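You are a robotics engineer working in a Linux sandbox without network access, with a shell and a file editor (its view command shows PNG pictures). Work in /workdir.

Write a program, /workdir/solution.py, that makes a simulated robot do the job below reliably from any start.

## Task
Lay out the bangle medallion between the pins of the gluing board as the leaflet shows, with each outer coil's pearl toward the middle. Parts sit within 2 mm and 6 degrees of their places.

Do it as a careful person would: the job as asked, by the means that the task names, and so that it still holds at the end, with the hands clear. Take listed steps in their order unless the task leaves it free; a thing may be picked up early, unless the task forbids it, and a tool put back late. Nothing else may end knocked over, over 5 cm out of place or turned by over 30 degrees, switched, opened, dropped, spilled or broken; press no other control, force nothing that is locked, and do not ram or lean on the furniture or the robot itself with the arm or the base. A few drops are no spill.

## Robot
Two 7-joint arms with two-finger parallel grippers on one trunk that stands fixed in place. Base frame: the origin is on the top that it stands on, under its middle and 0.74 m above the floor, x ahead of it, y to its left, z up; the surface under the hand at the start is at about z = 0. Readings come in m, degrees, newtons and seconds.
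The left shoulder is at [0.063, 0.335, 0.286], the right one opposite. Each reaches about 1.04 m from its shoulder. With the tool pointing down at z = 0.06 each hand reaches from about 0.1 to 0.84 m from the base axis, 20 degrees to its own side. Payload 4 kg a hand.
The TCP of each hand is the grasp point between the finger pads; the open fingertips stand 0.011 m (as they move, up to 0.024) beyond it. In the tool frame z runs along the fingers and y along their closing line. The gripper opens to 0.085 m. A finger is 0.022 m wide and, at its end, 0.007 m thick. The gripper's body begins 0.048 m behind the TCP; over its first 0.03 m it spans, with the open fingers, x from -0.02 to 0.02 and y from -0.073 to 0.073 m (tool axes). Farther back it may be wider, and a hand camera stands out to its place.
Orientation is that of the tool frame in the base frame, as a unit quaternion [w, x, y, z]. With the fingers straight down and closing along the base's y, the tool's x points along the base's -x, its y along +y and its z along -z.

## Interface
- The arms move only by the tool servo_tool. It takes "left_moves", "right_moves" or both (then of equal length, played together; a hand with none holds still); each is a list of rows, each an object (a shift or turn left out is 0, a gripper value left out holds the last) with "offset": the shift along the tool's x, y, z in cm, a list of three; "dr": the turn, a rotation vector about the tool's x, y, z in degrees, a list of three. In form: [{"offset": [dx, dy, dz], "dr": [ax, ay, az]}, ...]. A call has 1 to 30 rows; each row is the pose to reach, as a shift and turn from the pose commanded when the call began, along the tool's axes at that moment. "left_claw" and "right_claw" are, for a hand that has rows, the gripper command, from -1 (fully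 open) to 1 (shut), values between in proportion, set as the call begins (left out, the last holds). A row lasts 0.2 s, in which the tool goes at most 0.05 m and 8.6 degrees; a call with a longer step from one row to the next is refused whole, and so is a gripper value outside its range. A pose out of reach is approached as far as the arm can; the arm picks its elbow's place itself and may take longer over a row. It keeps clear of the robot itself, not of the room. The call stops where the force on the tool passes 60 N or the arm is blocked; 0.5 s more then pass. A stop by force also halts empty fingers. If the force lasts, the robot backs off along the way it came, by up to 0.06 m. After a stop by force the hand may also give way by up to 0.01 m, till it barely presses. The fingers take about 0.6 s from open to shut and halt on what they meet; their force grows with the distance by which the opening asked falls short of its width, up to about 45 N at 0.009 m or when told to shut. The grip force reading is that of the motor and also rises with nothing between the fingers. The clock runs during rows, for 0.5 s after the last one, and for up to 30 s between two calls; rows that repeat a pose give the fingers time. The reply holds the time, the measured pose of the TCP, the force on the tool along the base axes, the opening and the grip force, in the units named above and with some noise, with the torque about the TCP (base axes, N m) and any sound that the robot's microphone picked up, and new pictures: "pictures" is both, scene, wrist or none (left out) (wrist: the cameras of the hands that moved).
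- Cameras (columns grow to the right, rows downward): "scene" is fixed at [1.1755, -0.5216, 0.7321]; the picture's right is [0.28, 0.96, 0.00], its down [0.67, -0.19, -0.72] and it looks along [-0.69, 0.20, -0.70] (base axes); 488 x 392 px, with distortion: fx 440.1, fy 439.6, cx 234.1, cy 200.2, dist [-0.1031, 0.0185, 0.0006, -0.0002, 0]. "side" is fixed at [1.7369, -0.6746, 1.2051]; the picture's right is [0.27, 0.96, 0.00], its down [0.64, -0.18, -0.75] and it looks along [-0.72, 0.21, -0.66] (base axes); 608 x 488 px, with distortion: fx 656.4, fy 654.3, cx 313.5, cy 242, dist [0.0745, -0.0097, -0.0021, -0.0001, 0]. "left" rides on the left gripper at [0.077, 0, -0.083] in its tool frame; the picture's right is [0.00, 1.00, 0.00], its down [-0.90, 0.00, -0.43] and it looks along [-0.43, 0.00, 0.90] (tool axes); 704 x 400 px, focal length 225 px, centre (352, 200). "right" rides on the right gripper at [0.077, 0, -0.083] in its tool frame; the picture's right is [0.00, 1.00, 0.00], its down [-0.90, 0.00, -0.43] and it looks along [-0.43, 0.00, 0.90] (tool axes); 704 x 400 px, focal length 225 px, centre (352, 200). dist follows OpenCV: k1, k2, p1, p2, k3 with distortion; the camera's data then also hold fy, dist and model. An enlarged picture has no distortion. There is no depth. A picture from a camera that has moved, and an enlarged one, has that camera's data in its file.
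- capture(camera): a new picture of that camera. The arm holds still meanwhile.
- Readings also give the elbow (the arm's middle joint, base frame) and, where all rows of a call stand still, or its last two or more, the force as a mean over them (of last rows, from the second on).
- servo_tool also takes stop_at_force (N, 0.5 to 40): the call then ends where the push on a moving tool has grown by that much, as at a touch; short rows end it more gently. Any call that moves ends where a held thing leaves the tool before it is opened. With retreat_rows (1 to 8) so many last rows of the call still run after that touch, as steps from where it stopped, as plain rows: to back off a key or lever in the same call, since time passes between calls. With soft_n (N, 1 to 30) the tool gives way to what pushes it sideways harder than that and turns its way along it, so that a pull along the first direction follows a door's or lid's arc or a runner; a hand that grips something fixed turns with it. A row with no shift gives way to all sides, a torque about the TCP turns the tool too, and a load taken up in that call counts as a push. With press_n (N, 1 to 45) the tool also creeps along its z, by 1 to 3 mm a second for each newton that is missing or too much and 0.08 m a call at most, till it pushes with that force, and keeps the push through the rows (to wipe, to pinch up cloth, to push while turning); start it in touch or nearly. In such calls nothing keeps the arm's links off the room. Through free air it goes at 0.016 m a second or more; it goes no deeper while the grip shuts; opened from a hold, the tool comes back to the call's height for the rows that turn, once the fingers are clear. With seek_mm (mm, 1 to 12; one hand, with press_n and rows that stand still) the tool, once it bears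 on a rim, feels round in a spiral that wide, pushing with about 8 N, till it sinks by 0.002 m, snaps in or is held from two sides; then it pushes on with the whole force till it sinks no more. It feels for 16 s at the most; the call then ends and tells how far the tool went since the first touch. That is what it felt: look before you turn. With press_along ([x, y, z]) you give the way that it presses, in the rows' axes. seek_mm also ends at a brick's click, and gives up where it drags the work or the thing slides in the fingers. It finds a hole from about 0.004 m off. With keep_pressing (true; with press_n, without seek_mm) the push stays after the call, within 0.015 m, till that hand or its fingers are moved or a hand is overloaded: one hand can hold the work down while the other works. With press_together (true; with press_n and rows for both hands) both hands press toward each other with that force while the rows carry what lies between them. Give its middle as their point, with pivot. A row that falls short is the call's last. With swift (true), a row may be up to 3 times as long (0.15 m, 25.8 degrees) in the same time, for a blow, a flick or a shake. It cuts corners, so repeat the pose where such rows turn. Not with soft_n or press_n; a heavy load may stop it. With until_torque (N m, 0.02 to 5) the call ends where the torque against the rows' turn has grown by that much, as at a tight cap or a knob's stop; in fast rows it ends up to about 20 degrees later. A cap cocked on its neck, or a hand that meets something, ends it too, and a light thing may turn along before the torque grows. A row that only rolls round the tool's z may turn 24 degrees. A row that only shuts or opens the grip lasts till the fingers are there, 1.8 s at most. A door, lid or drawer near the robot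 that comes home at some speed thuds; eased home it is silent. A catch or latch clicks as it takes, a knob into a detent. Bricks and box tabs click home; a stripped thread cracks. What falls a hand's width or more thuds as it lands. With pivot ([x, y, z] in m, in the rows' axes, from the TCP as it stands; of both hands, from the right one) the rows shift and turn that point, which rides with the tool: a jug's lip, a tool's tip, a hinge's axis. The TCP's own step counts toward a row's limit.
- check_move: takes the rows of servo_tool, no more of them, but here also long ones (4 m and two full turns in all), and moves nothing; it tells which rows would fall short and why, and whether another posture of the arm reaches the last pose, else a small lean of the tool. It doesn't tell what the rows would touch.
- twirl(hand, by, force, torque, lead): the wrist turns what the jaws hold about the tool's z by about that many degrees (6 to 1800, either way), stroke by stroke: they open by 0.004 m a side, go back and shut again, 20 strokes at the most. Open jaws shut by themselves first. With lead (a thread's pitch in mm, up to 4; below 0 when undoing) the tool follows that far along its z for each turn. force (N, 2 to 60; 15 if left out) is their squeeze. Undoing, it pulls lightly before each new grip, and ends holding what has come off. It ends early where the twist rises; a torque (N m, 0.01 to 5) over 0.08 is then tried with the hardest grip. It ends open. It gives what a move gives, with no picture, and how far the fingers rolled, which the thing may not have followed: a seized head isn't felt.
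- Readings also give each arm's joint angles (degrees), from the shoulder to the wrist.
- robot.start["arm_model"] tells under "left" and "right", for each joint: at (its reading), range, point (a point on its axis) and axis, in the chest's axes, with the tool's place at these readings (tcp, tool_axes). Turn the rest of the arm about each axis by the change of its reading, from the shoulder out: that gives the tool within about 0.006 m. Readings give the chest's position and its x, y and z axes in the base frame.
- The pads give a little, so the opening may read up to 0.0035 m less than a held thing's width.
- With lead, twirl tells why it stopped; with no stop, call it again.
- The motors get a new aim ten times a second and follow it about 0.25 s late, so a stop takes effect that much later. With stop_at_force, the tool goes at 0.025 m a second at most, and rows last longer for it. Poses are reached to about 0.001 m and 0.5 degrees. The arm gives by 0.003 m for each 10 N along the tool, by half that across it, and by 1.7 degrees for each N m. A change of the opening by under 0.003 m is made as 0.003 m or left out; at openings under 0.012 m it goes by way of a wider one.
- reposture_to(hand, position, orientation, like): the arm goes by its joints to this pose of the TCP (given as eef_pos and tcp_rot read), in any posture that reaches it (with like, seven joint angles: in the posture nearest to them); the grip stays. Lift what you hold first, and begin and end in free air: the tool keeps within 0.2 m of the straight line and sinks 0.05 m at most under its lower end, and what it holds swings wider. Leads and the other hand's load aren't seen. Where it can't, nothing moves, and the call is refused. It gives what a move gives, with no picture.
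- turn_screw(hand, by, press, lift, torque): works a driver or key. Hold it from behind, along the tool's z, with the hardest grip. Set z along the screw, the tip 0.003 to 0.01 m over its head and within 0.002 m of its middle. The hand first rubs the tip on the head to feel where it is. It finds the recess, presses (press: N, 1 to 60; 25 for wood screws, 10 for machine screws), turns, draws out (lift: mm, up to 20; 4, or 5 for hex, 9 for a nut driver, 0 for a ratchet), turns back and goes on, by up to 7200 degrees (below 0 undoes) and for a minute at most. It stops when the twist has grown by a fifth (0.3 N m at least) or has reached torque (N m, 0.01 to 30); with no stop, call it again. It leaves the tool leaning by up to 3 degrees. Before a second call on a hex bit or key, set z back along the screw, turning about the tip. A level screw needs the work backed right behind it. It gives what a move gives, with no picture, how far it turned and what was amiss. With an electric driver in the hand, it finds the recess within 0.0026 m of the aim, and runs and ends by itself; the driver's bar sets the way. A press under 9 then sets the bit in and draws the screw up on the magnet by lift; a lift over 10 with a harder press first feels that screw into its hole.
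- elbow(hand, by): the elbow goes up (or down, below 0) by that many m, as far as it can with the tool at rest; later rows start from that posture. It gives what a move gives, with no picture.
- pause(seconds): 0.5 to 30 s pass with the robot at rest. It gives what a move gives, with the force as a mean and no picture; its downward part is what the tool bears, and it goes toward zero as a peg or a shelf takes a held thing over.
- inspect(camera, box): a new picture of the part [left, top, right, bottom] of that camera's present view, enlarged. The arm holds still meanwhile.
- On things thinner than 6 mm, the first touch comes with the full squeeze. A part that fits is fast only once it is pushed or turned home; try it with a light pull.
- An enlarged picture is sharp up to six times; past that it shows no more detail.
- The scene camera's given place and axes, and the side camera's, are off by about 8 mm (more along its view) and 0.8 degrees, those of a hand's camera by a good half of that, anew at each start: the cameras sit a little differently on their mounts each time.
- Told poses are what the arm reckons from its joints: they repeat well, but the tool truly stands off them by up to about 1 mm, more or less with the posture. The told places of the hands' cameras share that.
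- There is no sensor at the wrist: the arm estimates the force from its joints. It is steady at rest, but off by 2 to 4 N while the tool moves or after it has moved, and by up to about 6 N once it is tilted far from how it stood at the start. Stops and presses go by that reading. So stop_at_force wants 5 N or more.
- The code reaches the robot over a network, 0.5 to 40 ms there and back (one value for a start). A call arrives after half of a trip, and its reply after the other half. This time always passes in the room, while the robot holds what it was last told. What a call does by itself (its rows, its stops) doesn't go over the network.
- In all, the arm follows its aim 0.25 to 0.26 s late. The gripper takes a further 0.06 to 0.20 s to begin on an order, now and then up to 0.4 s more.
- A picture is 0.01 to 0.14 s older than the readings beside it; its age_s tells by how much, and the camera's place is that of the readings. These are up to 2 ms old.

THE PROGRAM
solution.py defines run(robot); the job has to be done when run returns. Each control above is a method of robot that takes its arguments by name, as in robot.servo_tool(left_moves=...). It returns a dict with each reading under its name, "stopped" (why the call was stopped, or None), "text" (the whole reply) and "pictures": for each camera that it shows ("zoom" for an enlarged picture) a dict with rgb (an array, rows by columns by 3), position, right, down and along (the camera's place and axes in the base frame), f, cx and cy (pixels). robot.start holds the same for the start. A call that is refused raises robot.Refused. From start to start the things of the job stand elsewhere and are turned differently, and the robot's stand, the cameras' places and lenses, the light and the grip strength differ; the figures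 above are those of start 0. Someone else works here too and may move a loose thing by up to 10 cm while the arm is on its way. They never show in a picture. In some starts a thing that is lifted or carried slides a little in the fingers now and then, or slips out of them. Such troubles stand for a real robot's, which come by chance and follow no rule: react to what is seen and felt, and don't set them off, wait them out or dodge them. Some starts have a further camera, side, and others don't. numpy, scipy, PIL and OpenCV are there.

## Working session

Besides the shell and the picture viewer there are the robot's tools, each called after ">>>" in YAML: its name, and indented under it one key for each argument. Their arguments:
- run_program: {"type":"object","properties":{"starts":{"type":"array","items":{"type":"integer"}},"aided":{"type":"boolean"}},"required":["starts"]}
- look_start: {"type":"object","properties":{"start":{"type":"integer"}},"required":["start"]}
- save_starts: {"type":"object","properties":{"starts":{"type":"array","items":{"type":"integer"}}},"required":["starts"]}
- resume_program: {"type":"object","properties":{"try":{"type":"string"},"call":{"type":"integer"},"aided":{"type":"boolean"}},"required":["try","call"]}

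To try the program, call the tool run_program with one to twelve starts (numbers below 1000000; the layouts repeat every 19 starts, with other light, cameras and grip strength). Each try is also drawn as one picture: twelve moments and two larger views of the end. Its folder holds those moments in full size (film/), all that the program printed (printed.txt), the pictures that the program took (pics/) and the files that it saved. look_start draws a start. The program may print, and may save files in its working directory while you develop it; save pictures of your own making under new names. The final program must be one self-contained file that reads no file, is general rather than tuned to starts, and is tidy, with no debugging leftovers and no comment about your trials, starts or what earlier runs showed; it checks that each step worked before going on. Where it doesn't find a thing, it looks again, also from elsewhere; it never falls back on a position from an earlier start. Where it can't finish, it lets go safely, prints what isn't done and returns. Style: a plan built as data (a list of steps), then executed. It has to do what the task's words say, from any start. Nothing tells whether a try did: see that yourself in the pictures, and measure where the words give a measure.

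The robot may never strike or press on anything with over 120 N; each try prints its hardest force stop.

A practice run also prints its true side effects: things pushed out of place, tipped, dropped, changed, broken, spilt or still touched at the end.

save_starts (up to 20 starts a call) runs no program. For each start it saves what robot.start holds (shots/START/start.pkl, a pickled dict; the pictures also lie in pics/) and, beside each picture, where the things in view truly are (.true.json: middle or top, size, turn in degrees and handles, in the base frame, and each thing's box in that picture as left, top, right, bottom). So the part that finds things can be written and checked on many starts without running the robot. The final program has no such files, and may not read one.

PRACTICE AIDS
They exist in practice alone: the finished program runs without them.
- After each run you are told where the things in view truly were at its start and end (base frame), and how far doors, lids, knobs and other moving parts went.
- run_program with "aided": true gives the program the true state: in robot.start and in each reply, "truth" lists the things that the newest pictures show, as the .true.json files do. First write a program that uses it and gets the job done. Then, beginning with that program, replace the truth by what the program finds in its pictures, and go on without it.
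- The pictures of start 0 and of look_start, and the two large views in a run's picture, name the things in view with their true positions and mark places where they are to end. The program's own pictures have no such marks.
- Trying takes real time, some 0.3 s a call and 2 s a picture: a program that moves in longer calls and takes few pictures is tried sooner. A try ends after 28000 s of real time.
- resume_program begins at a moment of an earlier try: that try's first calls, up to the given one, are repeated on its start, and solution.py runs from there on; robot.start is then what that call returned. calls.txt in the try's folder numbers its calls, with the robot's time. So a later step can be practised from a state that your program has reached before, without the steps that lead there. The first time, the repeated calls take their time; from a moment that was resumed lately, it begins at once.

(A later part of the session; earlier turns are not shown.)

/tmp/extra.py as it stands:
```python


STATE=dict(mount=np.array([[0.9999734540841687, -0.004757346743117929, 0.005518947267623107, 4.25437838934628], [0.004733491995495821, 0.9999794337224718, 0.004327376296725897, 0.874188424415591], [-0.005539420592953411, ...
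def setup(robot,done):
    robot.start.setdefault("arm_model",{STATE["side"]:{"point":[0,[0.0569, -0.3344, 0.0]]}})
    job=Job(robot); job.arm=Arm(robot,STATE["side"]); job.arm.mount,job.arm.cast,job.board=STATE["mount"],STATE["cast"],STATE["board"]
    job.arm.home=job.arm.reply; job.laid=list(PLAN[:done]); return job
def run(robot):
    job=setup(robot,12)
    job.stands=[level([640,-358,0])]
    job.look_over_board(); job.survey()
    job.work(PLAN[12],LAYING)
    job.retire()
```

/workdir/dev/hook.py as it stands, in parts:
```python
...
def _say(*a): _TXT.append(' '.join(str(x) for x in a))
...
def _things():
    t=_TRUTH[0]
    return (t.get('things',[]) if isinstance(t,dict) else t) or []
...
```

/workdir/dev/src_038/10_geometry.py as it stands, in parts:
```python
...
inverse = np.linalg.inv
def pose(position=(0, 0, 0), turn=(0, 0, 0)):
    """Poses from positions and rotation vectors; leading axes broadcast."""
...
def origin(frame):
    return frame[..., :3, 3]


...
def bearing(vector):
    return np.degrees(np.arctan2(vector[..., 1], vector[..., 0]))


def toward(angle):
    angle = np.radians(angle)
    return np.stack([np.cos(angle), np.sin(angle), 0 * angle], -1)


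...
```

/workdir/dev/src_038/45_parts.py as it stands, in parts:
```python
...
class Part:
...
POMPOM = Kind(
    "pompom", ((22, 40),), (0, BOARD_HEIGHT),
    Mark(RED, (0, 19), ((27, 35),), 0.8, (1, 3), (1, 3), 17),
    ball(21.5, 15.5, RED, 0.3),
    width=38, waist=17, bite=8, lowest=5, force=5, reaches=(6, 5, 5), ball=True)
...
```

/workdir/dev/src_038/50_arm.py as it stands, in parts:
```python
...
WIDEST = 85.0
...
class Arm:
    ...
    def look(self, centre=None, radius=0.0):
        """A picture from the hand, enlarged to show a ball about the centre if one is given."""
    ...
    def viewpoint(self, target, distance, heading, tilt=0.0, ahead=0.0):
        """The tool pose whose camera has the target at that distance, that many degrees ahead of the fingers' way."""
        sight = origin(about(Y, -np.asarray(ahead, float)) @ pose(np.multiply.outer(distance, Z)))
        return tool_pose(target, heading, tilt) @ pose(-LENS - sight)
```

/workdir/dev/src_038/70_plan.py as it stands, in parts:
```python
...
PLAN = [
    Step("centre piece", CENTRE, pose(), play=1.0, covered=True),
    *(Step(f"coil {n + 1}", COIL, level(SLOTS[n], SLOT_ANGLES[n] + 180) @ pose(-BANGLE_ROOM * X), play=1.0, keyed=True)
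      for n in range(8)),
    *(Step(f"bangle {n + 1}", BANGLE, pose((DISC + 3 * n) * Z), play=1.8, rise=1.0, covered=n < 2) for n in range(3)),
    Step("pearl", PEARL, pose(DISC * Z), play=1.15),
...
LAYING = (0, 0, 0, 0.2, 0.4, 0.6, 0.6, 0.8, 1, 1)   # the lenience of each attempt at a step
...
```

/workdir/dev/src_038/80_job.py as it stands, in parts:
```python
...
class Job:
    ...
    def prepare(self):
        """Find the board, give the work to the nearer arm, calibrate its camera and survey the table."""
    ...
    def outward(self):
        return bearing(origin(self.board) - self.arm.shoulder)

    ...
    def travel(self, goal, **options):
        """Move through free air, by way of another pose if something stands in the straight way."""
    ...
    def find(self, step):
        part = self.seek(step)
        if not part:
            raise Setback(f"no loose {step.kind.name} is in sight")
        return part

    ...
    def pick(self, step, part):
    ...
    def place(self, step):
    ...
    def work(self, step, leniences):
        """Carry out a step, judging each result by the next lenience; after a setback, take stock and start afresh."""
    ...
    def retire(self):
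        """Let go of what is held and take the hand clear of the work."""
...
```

```bash
cd /workdir; cat dev/build.sh dev/hook.py dev/mkres.py dev/env.py; cat src/20_view.py src/30_fit.py src/60_ground.py | head -320
```

```text
#!/bin/bash
# build.sh final | dev [extra.py]
cd /workdir
if [ "$1" = final ]; then printf '%s\n' "$(cat src/*.py)" > solution.py; else cat src/*.py $2 dev/hook.py > solution.py; fi
python -m py_compile solution.py && wc -l solution.py


# ---- development hooks (not part of the final program)
import pickle as _pickle, time as _time, sys as _sys, traceback as _tb
_LOG=[]; _TXT=[]; _J=[None]; _STEP=['']; _TRUTH=[None]; _QUIET=[0]; _SETTLE=[]
_NAMES={'centre piece':'pink centre piece','coil':'pearl coil','bangle':'thin bangle','pearl':'loose pearl','hanging ring':'hanging ring','pompom':'tight pompom'}
class _Proxy:
    def __init__(s,r): s._r=r; s.n=0
    def __getattr__(s,k):
        f=getattr(s._r,k)
        if k=='elbow':
            def g(**kw):
                a=_J[0].arm; t0,e0,T0=a.reply['time'],a.reading('elbow'),a.tool; s.n+=1; r=f(**kw); sd=kw['hand']
                _say('    elbow',(1000*e0).round(),'->',(1000*np.array(r[sd+'_elbow'])).round(),'dt %.1f'%(r['time']-t0),'tool moved',(1000*np.array(r[sd+'_eef_pos'])-origin(T0)).round(1),r['stopped'],'q',np.round(r[sd+'_joint angles'])); return r
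            return g
        if k in ('servo_tool','inspect','capture'):
            def g(**kw):
                s.n+=1; r=f(**kw)
                if k!='servo_tool': _TRUTH[0]=r.get('truth')
                return r
            return g
        return f
def _say(*a): _TXT.append(' '.join(str(x) for x in a))
def _six(T): return np.r_[origin(T),turn_of(T)].round(2)
def _hd(a,T): return 'p%s h%.0f tw%.0f lean%.0f wr%.0f'%(origin(T).round(1),wrapped(heading_of(T)),a.twist_of(T),lean_of(T),length(a.wrist_of(T)))
def _things():
    t=_TRUTH[0]
    return (t.get('things',[]) if isinstance(t,dict) else t) or []
def _vs(kind,fr):
    c=[t for t in _things() if t['name']==_NAMES[kind.name] or (kind is PEARL and 'pearl' in t['name'] and 'coil' not in t['name'] and 'stand' not in t['name'])]
    if not c: return ''
    t=min(c,key=lambda t:length(1000*np.array(t['centre'])-origin(fr)))
    return 'TRUTH d%s z%.0f'%((origin(fr)[:2]-1000*np.array(t['centre'][:2])).round(1),origin(fr)[2]-1000*t['foot_top_z'][0])+(' dyaw %.1f'%wrapped(yaw_of(fr)-180-t['yaw']) if kind is COIL else '')+(' tilt %s'%t['tilt'] if t['tilt'] else '')
_look=Arm.look
def _logged(self,centre=None,radius=0.0):
    v=_look(self,centre,radius); f=_sys._getframe(1); j=_J[0]
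    if f.f_code.co_name=='behold': f=f.f_back
    v.index=len(_LOG)
    _LOG.append(dict(tag=f.f_code.co_name,step=_STEP[0],told=v.told,focal=v.focal,middle=v.middle,mount=v.mount,cast=self.cast,png=cv2.imencode('.jpg',v.rgb,[1,90])[1],tool=self.tool,opening=self.opening,centre=centre,side=self.side,time=self.reply['time'],q=self.reading('joint angles'),board=j and j.board,fits=[],held=j and j.held and j.held.frame,truth=_things()))
    _say('  view',v.index,f.f_code.co_name,'c%d t%.0f'%(self.robot.n,self.reply['time']),_hd(self,self.tool),'q',self.reading('joint angles').round().astype(int),'F',self.reading('wrist_force'),'op %.1f/%.0f'%(self.opening,self.reading('gripper_force')))
    return v
Arm.look=_logged
_locate=locate
def locate(view,kind,guess,*a,**k):
    r=_locate(view,kind,guess,*a,**k)
    _LOG[view.index]['fits'].append(dict(kind=kind.name,guess=guess,frame=r and r.frame,share=r and r.share))
    if r or not _QUIET[0]: _say('    locate',kind.name,*(('at',origin(r.frame).round(1),'yaw %.1f lean %.1f'%(yaw_of(r.frame),lean_of(r.frame)),'moved',origin(r.frame-guess).round(1),'%.1f'%wrapped(yaw_of(r.frame)-yaw_of(guess)),'share %.2f/%d'%(r.share,r.count),_vs(kind,r.frame)) if r else ('NONE',)))
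    return r
_fit=fit
def fit(*a):
    r=_fit(*a)
    if _sys._getframe(1).f_code.co_name=='check_board': _say('    board',origin(r.frame).round(2),'%.2f'%yaw_of(r.frame),'share %.2f/%d'%(r.share,r.count))
    return r
_refit=refit_board
def refit_board(*a):
    r=_refit(*a); _say('    refit',origin(r.frame).round(2),'%.2f'%yaw_of(r.frame),'share %.2f/%d'%(r.share,r.count)); return r
def _wrap(cls,name,after,quiet=0):
    f=getattr(cls,name)
    def g(self,*a,**k):
        t=_time.process_time(); _QUIET[0]+=quiet
        try: r=f(self,*a,**k)
        except Setback as e: _say('!!',name,e); raise
        finally: _QUIET[0]-=quiet
        after(self,r,a,_time.process_time()-t); return r
    g.__name__=name; setattr(cls,name,g)
_wrap(Job,'choose_grip',lambda j,r,a,t:_say('  grip',_hd(j.arm,r[0]),'op',r[1],'held',origin(inverse(r[0])@a[1].frame).round(1),'cpu %.1f'%t))
_wrap(Job,'make_out',lambda j,r,a,t:_say('    made out',r and _six(r.frame),'cpu %.1f'%t),1)
_wrap(Job,'check_hold',lambda j,r,a,t:_say('    held',origin(j.held.frame).round(1)))
_wrap(Job,'calibrate',lambda j,r,a,t:_say('mount',_six(j.arm.mount),'board',origin(j.board).round(2),'%.2f'%yaw_of(j.board),'cast',j.arm.cast))
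_wrap(Job,'survey',lambda j,r,a,t:_say('survey cpu %.1f'%t,' '.join('%s(%d,%d,%d)'%(p.kind.name[:2],*origin(p.frame).round()) for p in j.loose),'leaflet',j.leaflet and (_six(j.leaflet[0]).round().tolist(),round(j.leaflet[1])),'rests',len(j.rests)))
_wrap(Job,'recover',lambda j,r,a,t:_say('  recovered'))
_wrap(Job,'pick',lambda j,r,a,t:_say('    picked op %.1f/%.0f'%(j.arm.opening,j.arm.reading('gripper_force')),origin(j.held.frame).round(1)))
_wrap(Job,'place',lambda j,r,a,t:None)
_wrap(Job,'find',lambda j,r,a,t:None)
_wrap(Arm,'lower',lambda m,r,a,t:_say('    lower',r,'err',origin(m.tool-a[0]).round(1),'F',m.reading('wrist_force')))
_follow=Arm.follow
def _fl(self,poses,opening=None,**o):
    before=self.tool; r=_follow(self,poses,opening,**o)
    _SETTLE.append((before,poses[-1],self.tool,len(poses),_sys._getframe(2).f_code.co_name,self.reading('joint angles')))
    if not r: _say('    STOPPED',self.reply['stopped'],_hd(self,self.tool),'goal',_hd(self,poses[-1]),'q',self.reading('joint angles').round(),'F',self.reading('wrist_force'))
    return r
Arm.follow=_fl
_seated=seated
def seated(step,board,frame,*al):
    r=_seated(step,board,frame,*al); m=inverse(board@step.seat)@frame; _say('  seated',step.name,r,origin(m).round(1),'lean %.1f'%lean_of(m),'yaw %.1f'%yaw_of(m) if step.keyed else ''); return r
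_work=Job.work
def _l(self,step,strict):
    _STEP[0]=step.name; _say('==',step.name); return _work(self,step,strict)
Job.work=_l
_review=Job.review
def _r(self):
    _STEP[0]='review'; _say('== review'); return _review(self)
Job.review=_r
_init=Job.__init__
def _i(self,*a): _J[0]=self; _init(self,*a)
Job.__init__=_i
_run=run
def run(robot):
    np.set_printoptions(precision=2,suppress=True,linewidth=250)
    t=_time.time(); del _LOG[:],_TXT[:],_SETTLE[:]
    try: _run(_Proxy(robot))
    except Exception: _say(_tb.format_exc()); print(_tb.format_exc()[-600:])
    finally:
        _pickle.dump(_LOG,open('views.pkl','wb')); _pickle.dump(_SETTLE,open('moves.pkl','wb')); open('trace.txt','w').write('\n'.join(_TXT)+'\n'); print('real %.0f s, %d pictures'%(_time.time()-t,len(_LOG)))
# mkres.py run view_index driver.py : solution.py = src + driver (with STATE) + hook
import sys,pickle,numpy as np,subprocess
run,idx,drv=sys.argv[1],int(sys.argv[2]),sys.argv[3]
E=pickle.load(open(f'/workdir/runs/{run}/views.pkl','rb')); e=E[idx]
s=int(run.split('start')[1]); st=pickle.load(open(f'/workdir/shots/{s%19}/start.pkl','rb'))
txt='''

STATE=dict(mount=np.array(%r),cast=np.array(%r),board=np.array(%r),side=%r)
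def setup(robot,done):
    robot.start.setdefault("arm_model",{STATE["side"]:{"point":[0,%r]}})
    job=Job(robot); job.arm=Arm(robot,STATE["side"]); job.arm.mount,job.arm.cast,job.board=STATE["mount"],STATE["cast"],STATE["board"]
    job.arm.home=job.arm.reply; job.laid=list(PLAN[:done]); return job
'''%(e['mount'].tolist(),e['cast'].tolist(),e['board'].tolist(),e['side'],list(st['arm_model'][e['side']]['point'][1]))
open('/tmp/extra.py','w').write(txt+open(drv).read())
subprocess.run(['/workdir/dev/build.sh','dev','/tmp/extra.py'])
import sys,time,pickle,json,glob
for _f in sorted(glob.glob('/workdir/src/*.py')): exec(compile(open(_f).read(),_f,'exec'))
from ut import load,sheet
np.set_printoptions(precision=2,suppress=True,linewidth=170)
def six(T): return np.r_[origin(T),turn_of(T)]
def overlay(view,curves,frame,col=(0,255,255),im=None):
    im=view.rgb.copy() if im is None else im
    for c in curves:
        P=apply(frame,c.points); P=P+c.swell*unit(np.cross(c.tangents@frame[:3,:3].T,origin(view.camera)-P))
        for u in view.pixels(P): cv2.circle(im,tuple(int(x) for x in np.rint(u*8)),8,col,-1,cv2.LINE_AA,3)
    return im
def views(run,only=None):
    d='/workdir/runs/'+run
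    out=[]
    fs=sorted((f for f in glob.glob(d+'/pics/*.png') if not f.split('/')[-1].startswith('000')),key=lambda f:int(f.split('/')[-1].split('_')[0]))
    E=pickle.load(open(d+'/views.pkl','rb'))
    if len(fs)!=len(E): print('pics',len(fs),'views',len(E))
    for n,e in enumerate(E):
        if only and not only(n,e): out.append(None); continue
        t=e['told']; v=View(dict(rgb=cv2.imread(fs[n])[...,::-1] if len(fs)==len(E) else cv2.imdecode(e['png'],1),position=origin(t)/1000,right=t[:3,0],down=t[:3,1],along=t[:3,2],f=e['focal'][0],cx=e['middle'][0],cy=e['middle'][1]),e['mount'],e['cast'])
        v.e=e; v.tag=e['tag']; out.append(v)
    return out
def truth(s):
    T={}
    for f in sorted(glob.glob(f'/workdir/shots/{s%19}/pics/*.true.json')):
        for t in json.load(open(f))['things']: T[(t['name'],tuple(t['centre']))]=t
    return [(t['name'],1000*np.array(t['centre']),t['yaw']) for t in T.values()]
# ---------------------------------------------------------------- pictures

# A tone is a weighted sum of the logarithms of red, green and blue.
BRIGHT = (1 / 3, 1 / 3, 1 / 3)
WARM = (1, 0, -1)
PINK = (1, -2, 1)
GREEN = (-1, 1, 0)
RED = (1, -1, 0)
BROWN = (2 / 3, -1 / 3, -4 / 3)


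class View:
    """A picture with its camera: mount is its true pose in its told one, cast its colour cast."""

    def __init__(self, picture, mount=np.eye(4), cast=0.0):
        self.rgb = np.ascontiguousarray(picture["rgb"], np.uint8)
        axes = np.array([picture["right"], picture["down"], picture["along"]], float).T
        self.told = pose(1000 * np.array(picture["position"]), Rotation.from_matrix(axes).as_rotvec(degrees=True))
        self.mount = mount
        self.focal = np.array([picture["f"], picture.get("fy", picture["f"])])
        self.middle = np.array([picture["cx"], picture["cy"]])
        self.distortion = picture.get("dist", (0, 0))[:2]
        self.logs = cv2.GaussianBlur(np.log(self.rgb + np.float32(10)), (0, 0), 0.7) - np.float32(cast)

    @property
    def camera(self):
        return self.told @ self.mount

    def pixels(self, points):
        seen = apply(inverse(self.camera), points)
        flat = seen[..., :2] / np.maximum(seen[..., 2:], 1e-3)
        square = np.minimum((flat ** 2).sum(-1, keepdims=True), 1.5)
        flat = flat * (1 + self.distortion[0] * square + self.distortion[1] * square ** 2)
        return np.clip(flat * self.focal + self.middle, -1e4, 1e4)

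    def rays(self, pixels):
        flat = (pixels - self.middle) / self.focal
        return unit(np.column_stack([flat, np.ones(len(pixels))]) @ self.camera[:3, :3].T)

    def grain(self, point):
        """What one pixel measures at that point."""
        return max((point - origin(self.camera)) @ self.camera[:3, 2], 20.0) / self.focal[0]

    def colours(self, points, blur=0.0):
        """Log colours at an array of points of shape (rows, columns, 3); NaN outside the picture."""
        logs = cv2.GaussianBlur(self.logs, (0, 0), blur) if blur > 0.7 else self.logs
        where = self.pixels(points).astype(np.float32)
        return cv2.remap(logs, where, None, cv2.INTER_LINEAR, borderValue=(np.nan,) * 3)


class Chart:
    """A view redrawn as a square map of the xy plane of a frame."""

    def __init__(self, view, frame, half, step):
        self.frame, self.step, self.count = frame, step, int(half / step)
        ticks = np.arange(-self.count, self.count + 1) * step
        self.points = apply(frame, lattice(ticks, ticks, [0])).reshape(len(ticks), len(ticks), 3)
        logs = view.colours(self.points, 0.4 * step / view.grain(origin(frame)))
        self.seen = np.isfinite(logs).all(-1)
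        fill = np.median(logs[self.seen], 0) if self.seen.any() else 0
        self.logs = np.where(self.seen[..., None], logs, fill).astype(np.float32)

    def tone(self, weights):
        return self.logs @ np.float32(weights)

    def band(self, image, inner, outer, weight=np.ones_like):
        """The mean of the image over a ring about each cell, weighted by a function of the angle round it."""
        reach = int(outer / self.step) + 1
        rows, columns = np.ogrid[-reach:reach + 1, -reach:reach + 1]
        radius = np.hypot(rows, columns) * self.step
        kernel = np.clip(np.minimum(radius - inner if inner else np.inf, outer - radius) / self.step + 0.5, 0, 1)
        kernel = kernel * weight(np.arctan2(columns, rows)) / kernel.sum()
        return cv2.filter2D(np.float32(image), -1, np.float32(kernel))

    def roundness(self, inner, outer):
        """How far the lines in a ring about each cell run round that cell; 1 at best."""
        bright = self.tone(BRIGHT)
        slope = (cv2.Sobel(bright, -1, 0, 1) + 1j * cv2.Sobel(bright, -1, 1, 0)) / (8 * self.step)
        lines = slope ** 2 / (np.abs(slope) ** 2 + 0.03 ** 2)
        return (self.band(lines.real, inner, outer, lambda angle: np.cos(2 * angle))
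                + self.band(lines.imag, inner, outer, lambda angle: np.sin(2 * angle)))

    def peaks(self, score, spacing, least):
        """The cells of the local maxima of a score, best first."""
        top = ndimage.maximum_filter(score, 2 * int(spacing / self.step) + 1)
        cells = np.argwhere((score == top) & (score > least) & self.seen)
        return cells[np.argsort(-score[tuple(cells.T)])]

    def read(self, image, cells):
        cells = np.clip(np.rint(cells).astype(int), 0, 2 * self.count)
        return image[cells[..., 0], cells[..., 1]]

    def frame_at(self, cell, yaw=0.0):
        return self.frame @ level(np.append((np.asarray(cell) - self.count) * self.step, 0), yaw)


# ---------------------------------------------------------------- fitting outlines to pictures

@dataclass
class Curve:
    """A dark line (side 0), or a border whose tone is higher inside (1) or outside (-1); with no tone, any border."""
    points: np.ndarray
    tangents: np.ndarray
    tone: tuple = BRIGHT
    contrast: float = 0.08
    side: int = 0
    swell: float = 0.0          # the border of a tube or ball lies this far out from the points
    ground: tuple = (-9, 9)     # the warmth allowed on both sides of it
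    blur: float = 0.0           # for a border with broad, even ground on both sides
    upper: bool = False         # only where it faces upward, for a thing that lies on others of its colour


@dataclass
class Fit:
    frame: np.ndarray
    share: float                # of the curves' points in view, those that the pictures bear out
    count: int


def best_fit(fits):
    return max(fits, key=lambda found: found.count)


def circle(radius, count, centre=(0, 0, 0), **traits):
    angles = np.arange(count) * 360 / count
    return Curve(centre + radius * toward(angles), toward(angles + 90), **traits)


def trace(view, curve, frame, reach):
    """Seek a curve within reach of where the frame puts it.

    Gives a row for each point found: the point, the normal of the plane of sight in which it
    was found and that plane's distance from the base origin; also how many points were in view.
    """
    eye = origin(view.camera)
    points, tangents = apply(frame, curve.points), curve.tangents @ frame[:3, :3].T
    outward = unit(np.cross(tangents, eye - points))
    step = max(view.grain(origin(frame)) / 2, 0.05)
    flank = max(int(round(max(1.5 * curve.blur, 0.3 if curve.side else 0.55) / step)), 3 if curve.side else 5)
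    span = int(reach / step) + 2
    offsets = np.arange(-span - flank, span + flank + 1) * step + curve.swell
    colours = view.colours(points[:, None] + offsets[:, None] * outward[:, None])
    if curve.blur:
        colours = ndimage.gaussian_filter1d(colours, curve.blur / step, axis=1, mode="nearest")
    inner, middle, outer = colours[:, :-2 * flank], colours[:, flank:-flank], colours[:, 2 * flank:]
    if curve.tone is None:
        strength = shape = length(inner - outer)
    elif curve.side:
        strength = shape = curve.side * (inner - outer) @ curve.tone
    else:
        strength = np.minimum((inner - middle) @ curve.tone, (outer - middle) @ curve.tone)
        shape = ((inner + outer) / 2 - middle) @ curve.tone
    allowed = (colours @ WARM > curve.ground[0]) & (colours @ WARM < curve.ground[1])
    strength = np.where(allowed[:, :-2 * flank] & allowed[:, 2 * flank:], strength, 0)
    nearness = 1 - 0.4 * np.abs(np.arange(-span, span + 1)) / span
    best = np.clip(np.argmax(np.nan_to_num(strength) * nearness, 1), 1, 2 * span - 1)
    rows = np.arange(len(points))
    before, at, after = (shape[rows, best + k] for k in (-1, 0, 1))
    nudge = np.clip(0.5 * (before - after) / np.minimum(before - 2 * at + after, -1e-6), -2, 2)
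    in_view = np.isfinite(middle[:, span, 0]) & (curve.side * outward[:, 2] > (0.1 if curve.upper else -2))
    found = in_view & (strength[rows, best] > curve.contrast) & np.isfinite(nudge)
    spots = points + (offsets[best + flank] + step * nudge)[:, None] * outward
    normals = unit(np.cross(tangents, eye - spots))
    table = np.column_stack([curve.points, normals, normals @ eye - curve.swell])
    return table[found], int(in_view.sum())


def fit(views, curves, guess, slack, reaches):
    """Refine a pose on the views. slack tells how far the guess may be off in its own axes: across, up, lean, yaw."""
    axes = np.kron(np.eye(2), guess[:3, :3])
    stiffness = axes * np.array(slack, float)[[0, 0, 1, 2, 2, 3]] ** -2 @ axes.T
    frame = guess
    for reach in reaches:
        traces = [trace(view, curve, frame, reach) for view in views for curve in curves]
        local, normals, distances = np.split(np.vstack([table for table, _ in traces]), [3, 6], 1)
        for _ in range(6):
            points = apply(frame, local)
            misses = (normals * points).sum(1) - distances[:, 0]
            slopes = np.hstack([normals, np.radians(np.cross(points - origin(frame), normals))])
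            weighted = slopes.T * 6 / (1 + (4 * misses / reach) ** 2)
            drift = np.append(origin(frame) - origin(guess), turn_of(frame @ inverse(guess)))
            change = -np.linalg.solve(weighted @ slopes + stiffness, weighted @ misses + stiffness @ drift)
            frame = pose(origin(frame) + change[:3], change[3:]) @ pose(-origin(frame)) @ frame
    count = int((np.abs(misses) < 0.45 * reaches[-1]).sum())
    return Fit(frame, count / max(sum(seen for _, seen in traces), 1), count)


# ---------------------------------------------------------------- obstacles

LEAFLET_SIZE = (193.0, 420.0, 265.0)    # depth, width and height as it stands
LEAFLET_PRINT = 400.0                   # the width of what is printed on it
LEAFLET_SLOPE = np.tan(np.radians(60))
WORK_HALF = 450.0                       # parts are sought this far from the board


class Relief:
    """A height map of what stands about a centre, each thing widened by a margin."""
    HALF = 650

    def __init__(self, centre, margin):
        self.corner, self.margin = np.asarray(centre)[:2] - self.HALF, margin
        self.heights = np.zeros((2 * self.HALF, 2 * self.HALF), np.float32)

    def add(self, frame, reach, height):
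        """Raise the map to height(x, y), a function of the frame's coordinates, within reach of its origin."""
        middle, reach = origin(frame)[:2] - self.corner, reach + self.margin + 2
        low, high = np.clip([middle - reach, middle + reach], 0, 2 * self.HALF).astype(int)
        local = apply(inverse(level(origin(frame), yaw_of(frame))),
                      lattice(np.arange(low[0], high[0]), np.arange(low[1], high[1]), [0]) + [*self.corner, 0])
        window = self.heights[low[0]:high[0], low[1]:high[1]]
        np.maximum(window, height(local[:, 0], local[:, 1]).reshape(window.shape), out=window)

    def add_post(self, frame, radius, height):
        self.add(frame, radius, lambda x, y: (np.hypot(x, y) < radius + self.margin) * (origin(frame)[2] + height))

    def add_block(self, frame, half, height):
        self.add(frame, np.hypot(*half), lambda x, y: (origin(frame)[2] + height) * (
            (np.abs(x) < half[0] + self.margin) & (np.abs(y) < half[1] + self.margin)))

    def add_leaflet(self, front, doubt):
        depth, width, height = LEAFLET_SIZE
        ahead, reach = 2 + 5 * self.margin, width / 2 + (3 + doubt / 2) * self.margin
        self.add(front, np.hypot(depth + ahead, reach), lambda x, y: np.clip(
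            (ahead - x) * LEAFLET_SLOPE, 0, height + ahead) * ((x > -depth - ahead) & (np.abs(y) < reach)))

    def gap(self, frames, points):
        """For each frame, the least height of its points over the map."""
        placed = apply(frames, points)
        cells = np.clip(np.rint(placed[..., :2] - self.corner).astype(int), 0, 2 * self.HALF - 1)
        return (placed[..., 2] - self.heights[cells[..., 0], cells[..., 1]]).min(-1)


def box_skin(spacing, *spans):
    points = lattice(*(np.linspace(low, high, int((high - low) / spacing) + 2) for low, high in spans))
    return points[((points == points.min(0)) | (points == points.max(0))).any(1)]


HAND_BODY = np.vstack([
    box_skin(22, (30, 100), (-20, 20), (-118, -77)), box_skin(22, (30, 78), (-50, 50), (-165, -130)),
    box_skin(22, (-60, -30), (-25, 25), (-130, -80)),
    *(45 * toward(np.arange(0, 360, 30.0)) + depth * Z for depth in range(-340, -70, 22))])


def hand_skin(closed, opened):
    """Points on the hand, in the tool frame, that cover its fingers from one opening to the other."""
    tip, pad = fingertip(closed), (-PAD_HALF, PAD_HALF)
    finger = np.vstack([box_skin(3, pad, (closed / 2, opened / 2 + 7), (tip - 7, tip)),
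                        box_skin(5, pad, (closed / 2, opened / 2 + 7), (-20, tip - 10)),
                        box_skin(4, (-8, 8), (opened / 2 + 10, opened / 2 + 13.5), (-20, tip - 7)),
                        box_skin(14, (-14, 14), (closed / 2, opened / 2 + 24), (-40, -20)),
                        box_skin(20, (-20, 20), (closed / 2, opened / 2 + 33), (-60, -40)),
                        box_skin(20, (-20, 20), (0, min(opened / 2 + 43, 73)), (-100, -60))])
    return np.vstack([finger, finger * [1, -1, 1], HAND_BODY])


def stereo_points(first, second):
    """The places of the features that two views share."""
    finder = cv2.SIFT_create(contrastThreshold=0.02)
    features = [finder.detectAndCompute(cv2.cvtColor(view.rgb, cv2.COLOR_RGB2GRAY), None) for view in (first, second)]
    if min(len(keys) for keys, _ in features) < 2:
        return np.zeros((0, 3))
    pairs = np.array([(*features[0][0][best.queryIdx].pt, *features[1][0][best.trainIdx].pt)
                      for best, other in cv2.BFMatcher().knnMatch(features[0][1], features[1][1], 2)
                      if best.distance < 0.8 * other.distance]).reshape(-1, 4)
    rays, other_rays, base = first.rays(pairs[:, :2]), second.rays(pairs[:, 2:]), origin(second.camera - first.camera)
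    normals = np.cross(rays, other_rays)
    ranges = (np.cross(base, other_rays) * normals).sum(1) / (length(normals) ** 2 + 1e-12)
    agree = np.abs((unit(np.cross(base, rays)) * other_rays).sum(1)) < 0.005
    return (origin(first.camera) + ranges[:, None] * rays)[agree & (ranges > 100) & (ranges < 800)]


def find_leaflet(points):
    """The frame of the middle of the leaning sheet's foot, x pointing out of it, and its doubt sideways; or None."""
    points = points[(points[:, 2] > 25) & (points[:, 2] < LEAFLET_SIZE[2])]
    if len(points) < 25:
        return None
    yaws = np.arange(0, 360, 0.5)
    fronts = toward(yaws) @ points.T + points[:, 2] / LEAFLET_SLOPE
    support = np.array([(np.abs(row - row[:, None]) < 5).sum(1) for row in fronts])
    best, example = np.unravel_index(support.argmax(), support.shape)
    on_sheet = np.abs(fronts[best] - fronts[best, example]) < 7
    along = points[on_sheet] @ toward(yaws[best] + 90)
    along = along[np.abs(along - np.median(along)) < 0.75 * LEAFLET_SIZE[1]]
    if len(along) < 25:
        return None
    middle = [np.median(fronts[best, on_sheet]), (along.max() + along.min()) / 2, 0]
    return about(Z, yaws[best]) @ pose(middle), max(LEAFLET_PRINT - np.ptp(along), 0) / 2


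def find_rest(view, bangle):
    """The frame of the dark bar under a bangle, x along it; None if it lies on none."""
    frames = lattice(np.arange(-90, 90, 2), np.arange(-20, 21, 2))
    frames = level([*origin(bangle)[:2], 0], frames[:, 0]) @ pose(np.outer(frames[:, 1], Y))
    left, bar, right = (
        np.nan_to_num(view.colours(apply(frames, lattice(np.arange(-39, 40, 6), across, [7]))) @ BRIGHT,
                      nan=5).mean(1) for across in ((27, 30, 36), (-23, -20, 0, 20, 23), (-27, -30, -36)))
    contrast = (left + right) / 2 - bar - np.abs(left - right) / 4
    return frames[contrast.argmax()] if contrast.max() > 0.35 else None
```

```bash
cd /workdir/dev; cat > x9.py <<'EOF'


def run(robot):
    job = Job(robot); job.prepare(); step = PLAN[-1]; arm = job.arm
    job.work(step, LAYING); job.laid.remove(step)
    job.loose.append(Part(POMPOM, job.board @ step.seat, True))
    way, tilt = job.outward() + 90, 0.0
    def truth():
        return [t for t in _things() if t['name'] == 'tight pompom'][0]
    for goal in (25, 35, 45, 55, 68, 82, 96, 110, 125, 142, 160, 178):
        if goal < tilt + 5:
            continue
        _STEP[0] = 'turn %d' % goal; _say('==', _STEP[0])
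        part = job.find(step); job.grips = []
        middle = origin(part.frame) + 17 * Z
        part.frame = pose(middle, -min(goal - tilt, 80) * toward(way + 90)) @ pose(-17 * Z)
        job.pick(step, part); first = job.grips[-1]
        let_go = job.let_go; last = []
        job.let_go = lambda landing: (last.append(arm.tool), let_go(landing))[1]
        part = job.place(step); job.let_go = let_go
        axis = (last[0] @ inverse(first) @ pose(turn=tilt * toward(way + 90)))[:3, 2]
        way = bearing(axis)
        for twist in (45, 135, 225, 315):
            job.travel(arm.viewpoint(origin(job.board @ step.seat) + 17 * Z, 150, job.outward() + twist, 10, 48), opening=WIDEST)
            arm.look(origin(job.board @ step.seat) + 17 * Z, 35)
        t = truth(); tilt = float(t['tilt'])
        print('goal', goal, 'reckoned %.0f way %.0f' % (np.degrees(np.arccos(axis[2])), way), t['tilt'], t['centre'], t['foot_top_z'], t['size'])
    job.retire()
EOF
./build.sh dev dev/x9.py
```

```text
1668 solution.py
```

>>> run_program:
  starts: [1,5]
  aided: true

```text
start 1: the program ran to its end; ended at 152 s after 145 calls; force stops 0; side effects: md pompom is still touched; picture: runs/040_start1/film.png
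truly, at the start (base frame, m): pink centre piece middle [0.471, -0.198, 0.006], turned -44.0 degrees; pearl coil middle [0.626, -0.338, 0.005], turned -53.0 degrees; pearl coil middle [0.658, -0.469, 0.005], turned 154.0 degrees; pearl coil middle [0.626, -0.521, 0.005], turned -130.0 degrees; pearl coil middle [0.735, -0.457, 0.005], turned -51.0 degrees; pearl coil middle [0.564, -0.565, 0.005], turned 78.0 degrees; pearl coil middle [0.624, -0.606, 0.005], turned -108.0 degrees; pearl coil middle [0.518, -0.627, 0.005], turned 147.0 degrees; pearl coil middle [0.682, -0.566, 0.005], turned 64.0 degrees; thin bangle middle [0.347, -0.234, 0.018], turned 138.0 degrees; thin bangle middle [0.281, -0.306, 0.018], turned 138.0 degrees; thin bangle middle [0.215, -0.379, 0.018], turned 138.0 degrees; hanging ring middle [0.387, -0.317, 0.004], turned 105.0 degrees; tight pompom middle [0.304, -0.405, 0.017], turned -93.0 degrees; medallion leaflet middle [0.223, -0.666, 0.133], turned 137.0 degrees; gluing board middle [0.497, -0.451, 0.016], turned 135.0 degrees
truly, at the end (base frame, m): pink centre piece middle [0.471, -0.198, 0.006], turned -44.0 degrees; pearl coil middle [0.626, -0.338, 0.005], turned -53.0 degrees; pearl coil middle [0.658, -0.469, 0.005], turned 154.0 degrees; pearl coil middle [0.626, -0.521, 0.005], turned -130.0 degrees; pearl coil middle [0.735, -0.457, 0.005], turned -51.0 degrees; pearl coil middle [0.564, -0.565, 0.005], turned 78.0 degrees; pearl coil middle [0.624, -0.606, 0.005], turned -108.0 degrees; pearl coil middle [0.518, -0.627, 0.005], turned 147.0 degrees; pearl coil middle [0.682, -0.566, 0.005], turned 64.0 degrees; thin bangle middle [0.347, -0.234, 0.018], turned 138.0 degrees; thin bangle middle [0.281, -0.306,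 0.018], turned 138.0 degrees; thin bangle middle [0.215, -0.379, 0.018], turned 138.0 degrees; loose pearl middle [0.468, -0.291, 0.017], turned 144.0 degrees; hanging ring middle [0.387, -0.317, 0.004], turned 105.0 degrees; tight pompom middle [0.557, -0.388, 0.039], turned -72.0 degrees; gluing board middle [0.497, -0.451, 0.016], turned 135.0 degrees
pompom: it doesn't lie on its seat yet.
pompom: it doesn't lie on its seat yet.
Traceback (most recent call last):
  File "solution.py", line 1665, in run
    try: _run(_Proxy(robot))
         ~~~~^^^^^^^^^^^^^^^
  File "solution.py", line 1556, in run
    part = job.place(step); job.let_go = let_go
  File "solution.py", line 1625, in g
    try: r=f(self,*a,**k)
           ~^^^^^^^^^^^^^
  File "solution.py", line 1319, in place
    raise Setback("it doesn't go down between the pins")
<run_path>.Setback: it doesn't go down between the pins

real 78 s, 41 pictures

start 5: the program ran to its end; ended at 136 s after 122 calls; force stops 0; side effects: md pompom is still touched; picture: runs/040_start5/film.png
truly, at the start (base frame, m): pink centre piece middle [0.302, 0.409, 0.006], turned -66.0 degrees; pearl coil middle [0.508, 0.624, 0.005], turned 48.0 degrees; pearl coil middle [0.589, 0.661, 0.005], turned -70.0 degrees; pearl coil middle [0.536, 0.574, 0.005], turned -34.0 degrees; pearl coil middle [0.621, 0.613, 0.005], turned 44.0 degrees; pearl coil middle [0.605, 0.52, 0.005], turned 162.0 degrees; pearl coil middle [0.744, 0.447, 0.005], turned -34.0 degrees; pearl coil middle [0.663, 0.323, 0.005], turned -156.0 degrees; pearl coil middle [0.709, 0.505, 0.005], turned 130.0 degrees; thin bangle middle [0.287, 0.283, 0.018], turned -132.0 degrees; thin bangle middle [0.359, 0.217, 0.018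], turned -132.0 degrees; thin bangle middle [0.431, 0.151, 0.018], turned -132.0 degrees; loose pearl middle [0.432, 0.317, 0.017], turned -129.0 degrees; hanging ring middle [0.439, 0.595, 0.004], turned -53.0 degrees; tight pompom middle [0.537, 0.211, 0.017], turned -80.0 degrees; bangle rest middle [0.359, 0.217, 0.008], turned -132.0 degrees
truly, at the end (base frame, m): pink centre piece middle [0.302, 0.409, 0.006], turned -66.0 degrees; pearl coil middle [0.508, 0.624, 0.005], turned 48.0 degrees; pearl coil middle [0.589, 0.661, 0.005], turned -70.0 degrees; pearl coil middle [0.536, 0.574, 0.005], turned -34.0 degrees; pearl coil middle [0.621, 0.613, 0.005], turned 44.0 degrees; pearl coil middle [0.605, 0.52, 0.005], turned 162.0 degrees; pearl coil middle [0.744, 0.447, 0.005], turned -34.0 degrees; pearl coil middle [0.663, 0.323, 0.005], turned -156.0 degrees; pearl coil middle [0.709, 0.505, 0.005], turned 130.0 degrees; thin bangle middle [0.287, 0.283, 0.018], turned -132.0 degrees; thin bangle middle [0.359, 0.217, 0.018], turned -132.0 degrees; thin bangle middle [0.431, 0.151, 0.018], turned -132.0 degrees; loose pearl middle [0.432, 0.317, 0.017], turned -129.0 degrees; hanging ring middle [0.439, 0.595, 0.004], turned -53.0 degrees; tight pompom middle [0.461, 0.488, 0.047], turned -26.0 degrees; gluing board middle [0.522, 0.426, 0.016], turned -135.0 degrees
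Traceback (most recent call last):
  File "solution.py", line 1665, in run
    try: _run(_Proxy(robot))
         ~~~~^^^^^^^^^^^^^^^
  File "solution.py", line 1556, in run
    part = job.place(step); job.let_go = let_go
  File "solution.py", line 1625, in g
    try: r=f(self,*a,**k)
           ~^^^^^^^^^^^^^
  File "solution.py", line 1319, in place
    raise Setback("it doesn't go down between the pins")
<run_path>.Setback: it doesn't go down between the pins

real 71 s, 31 pictures
```

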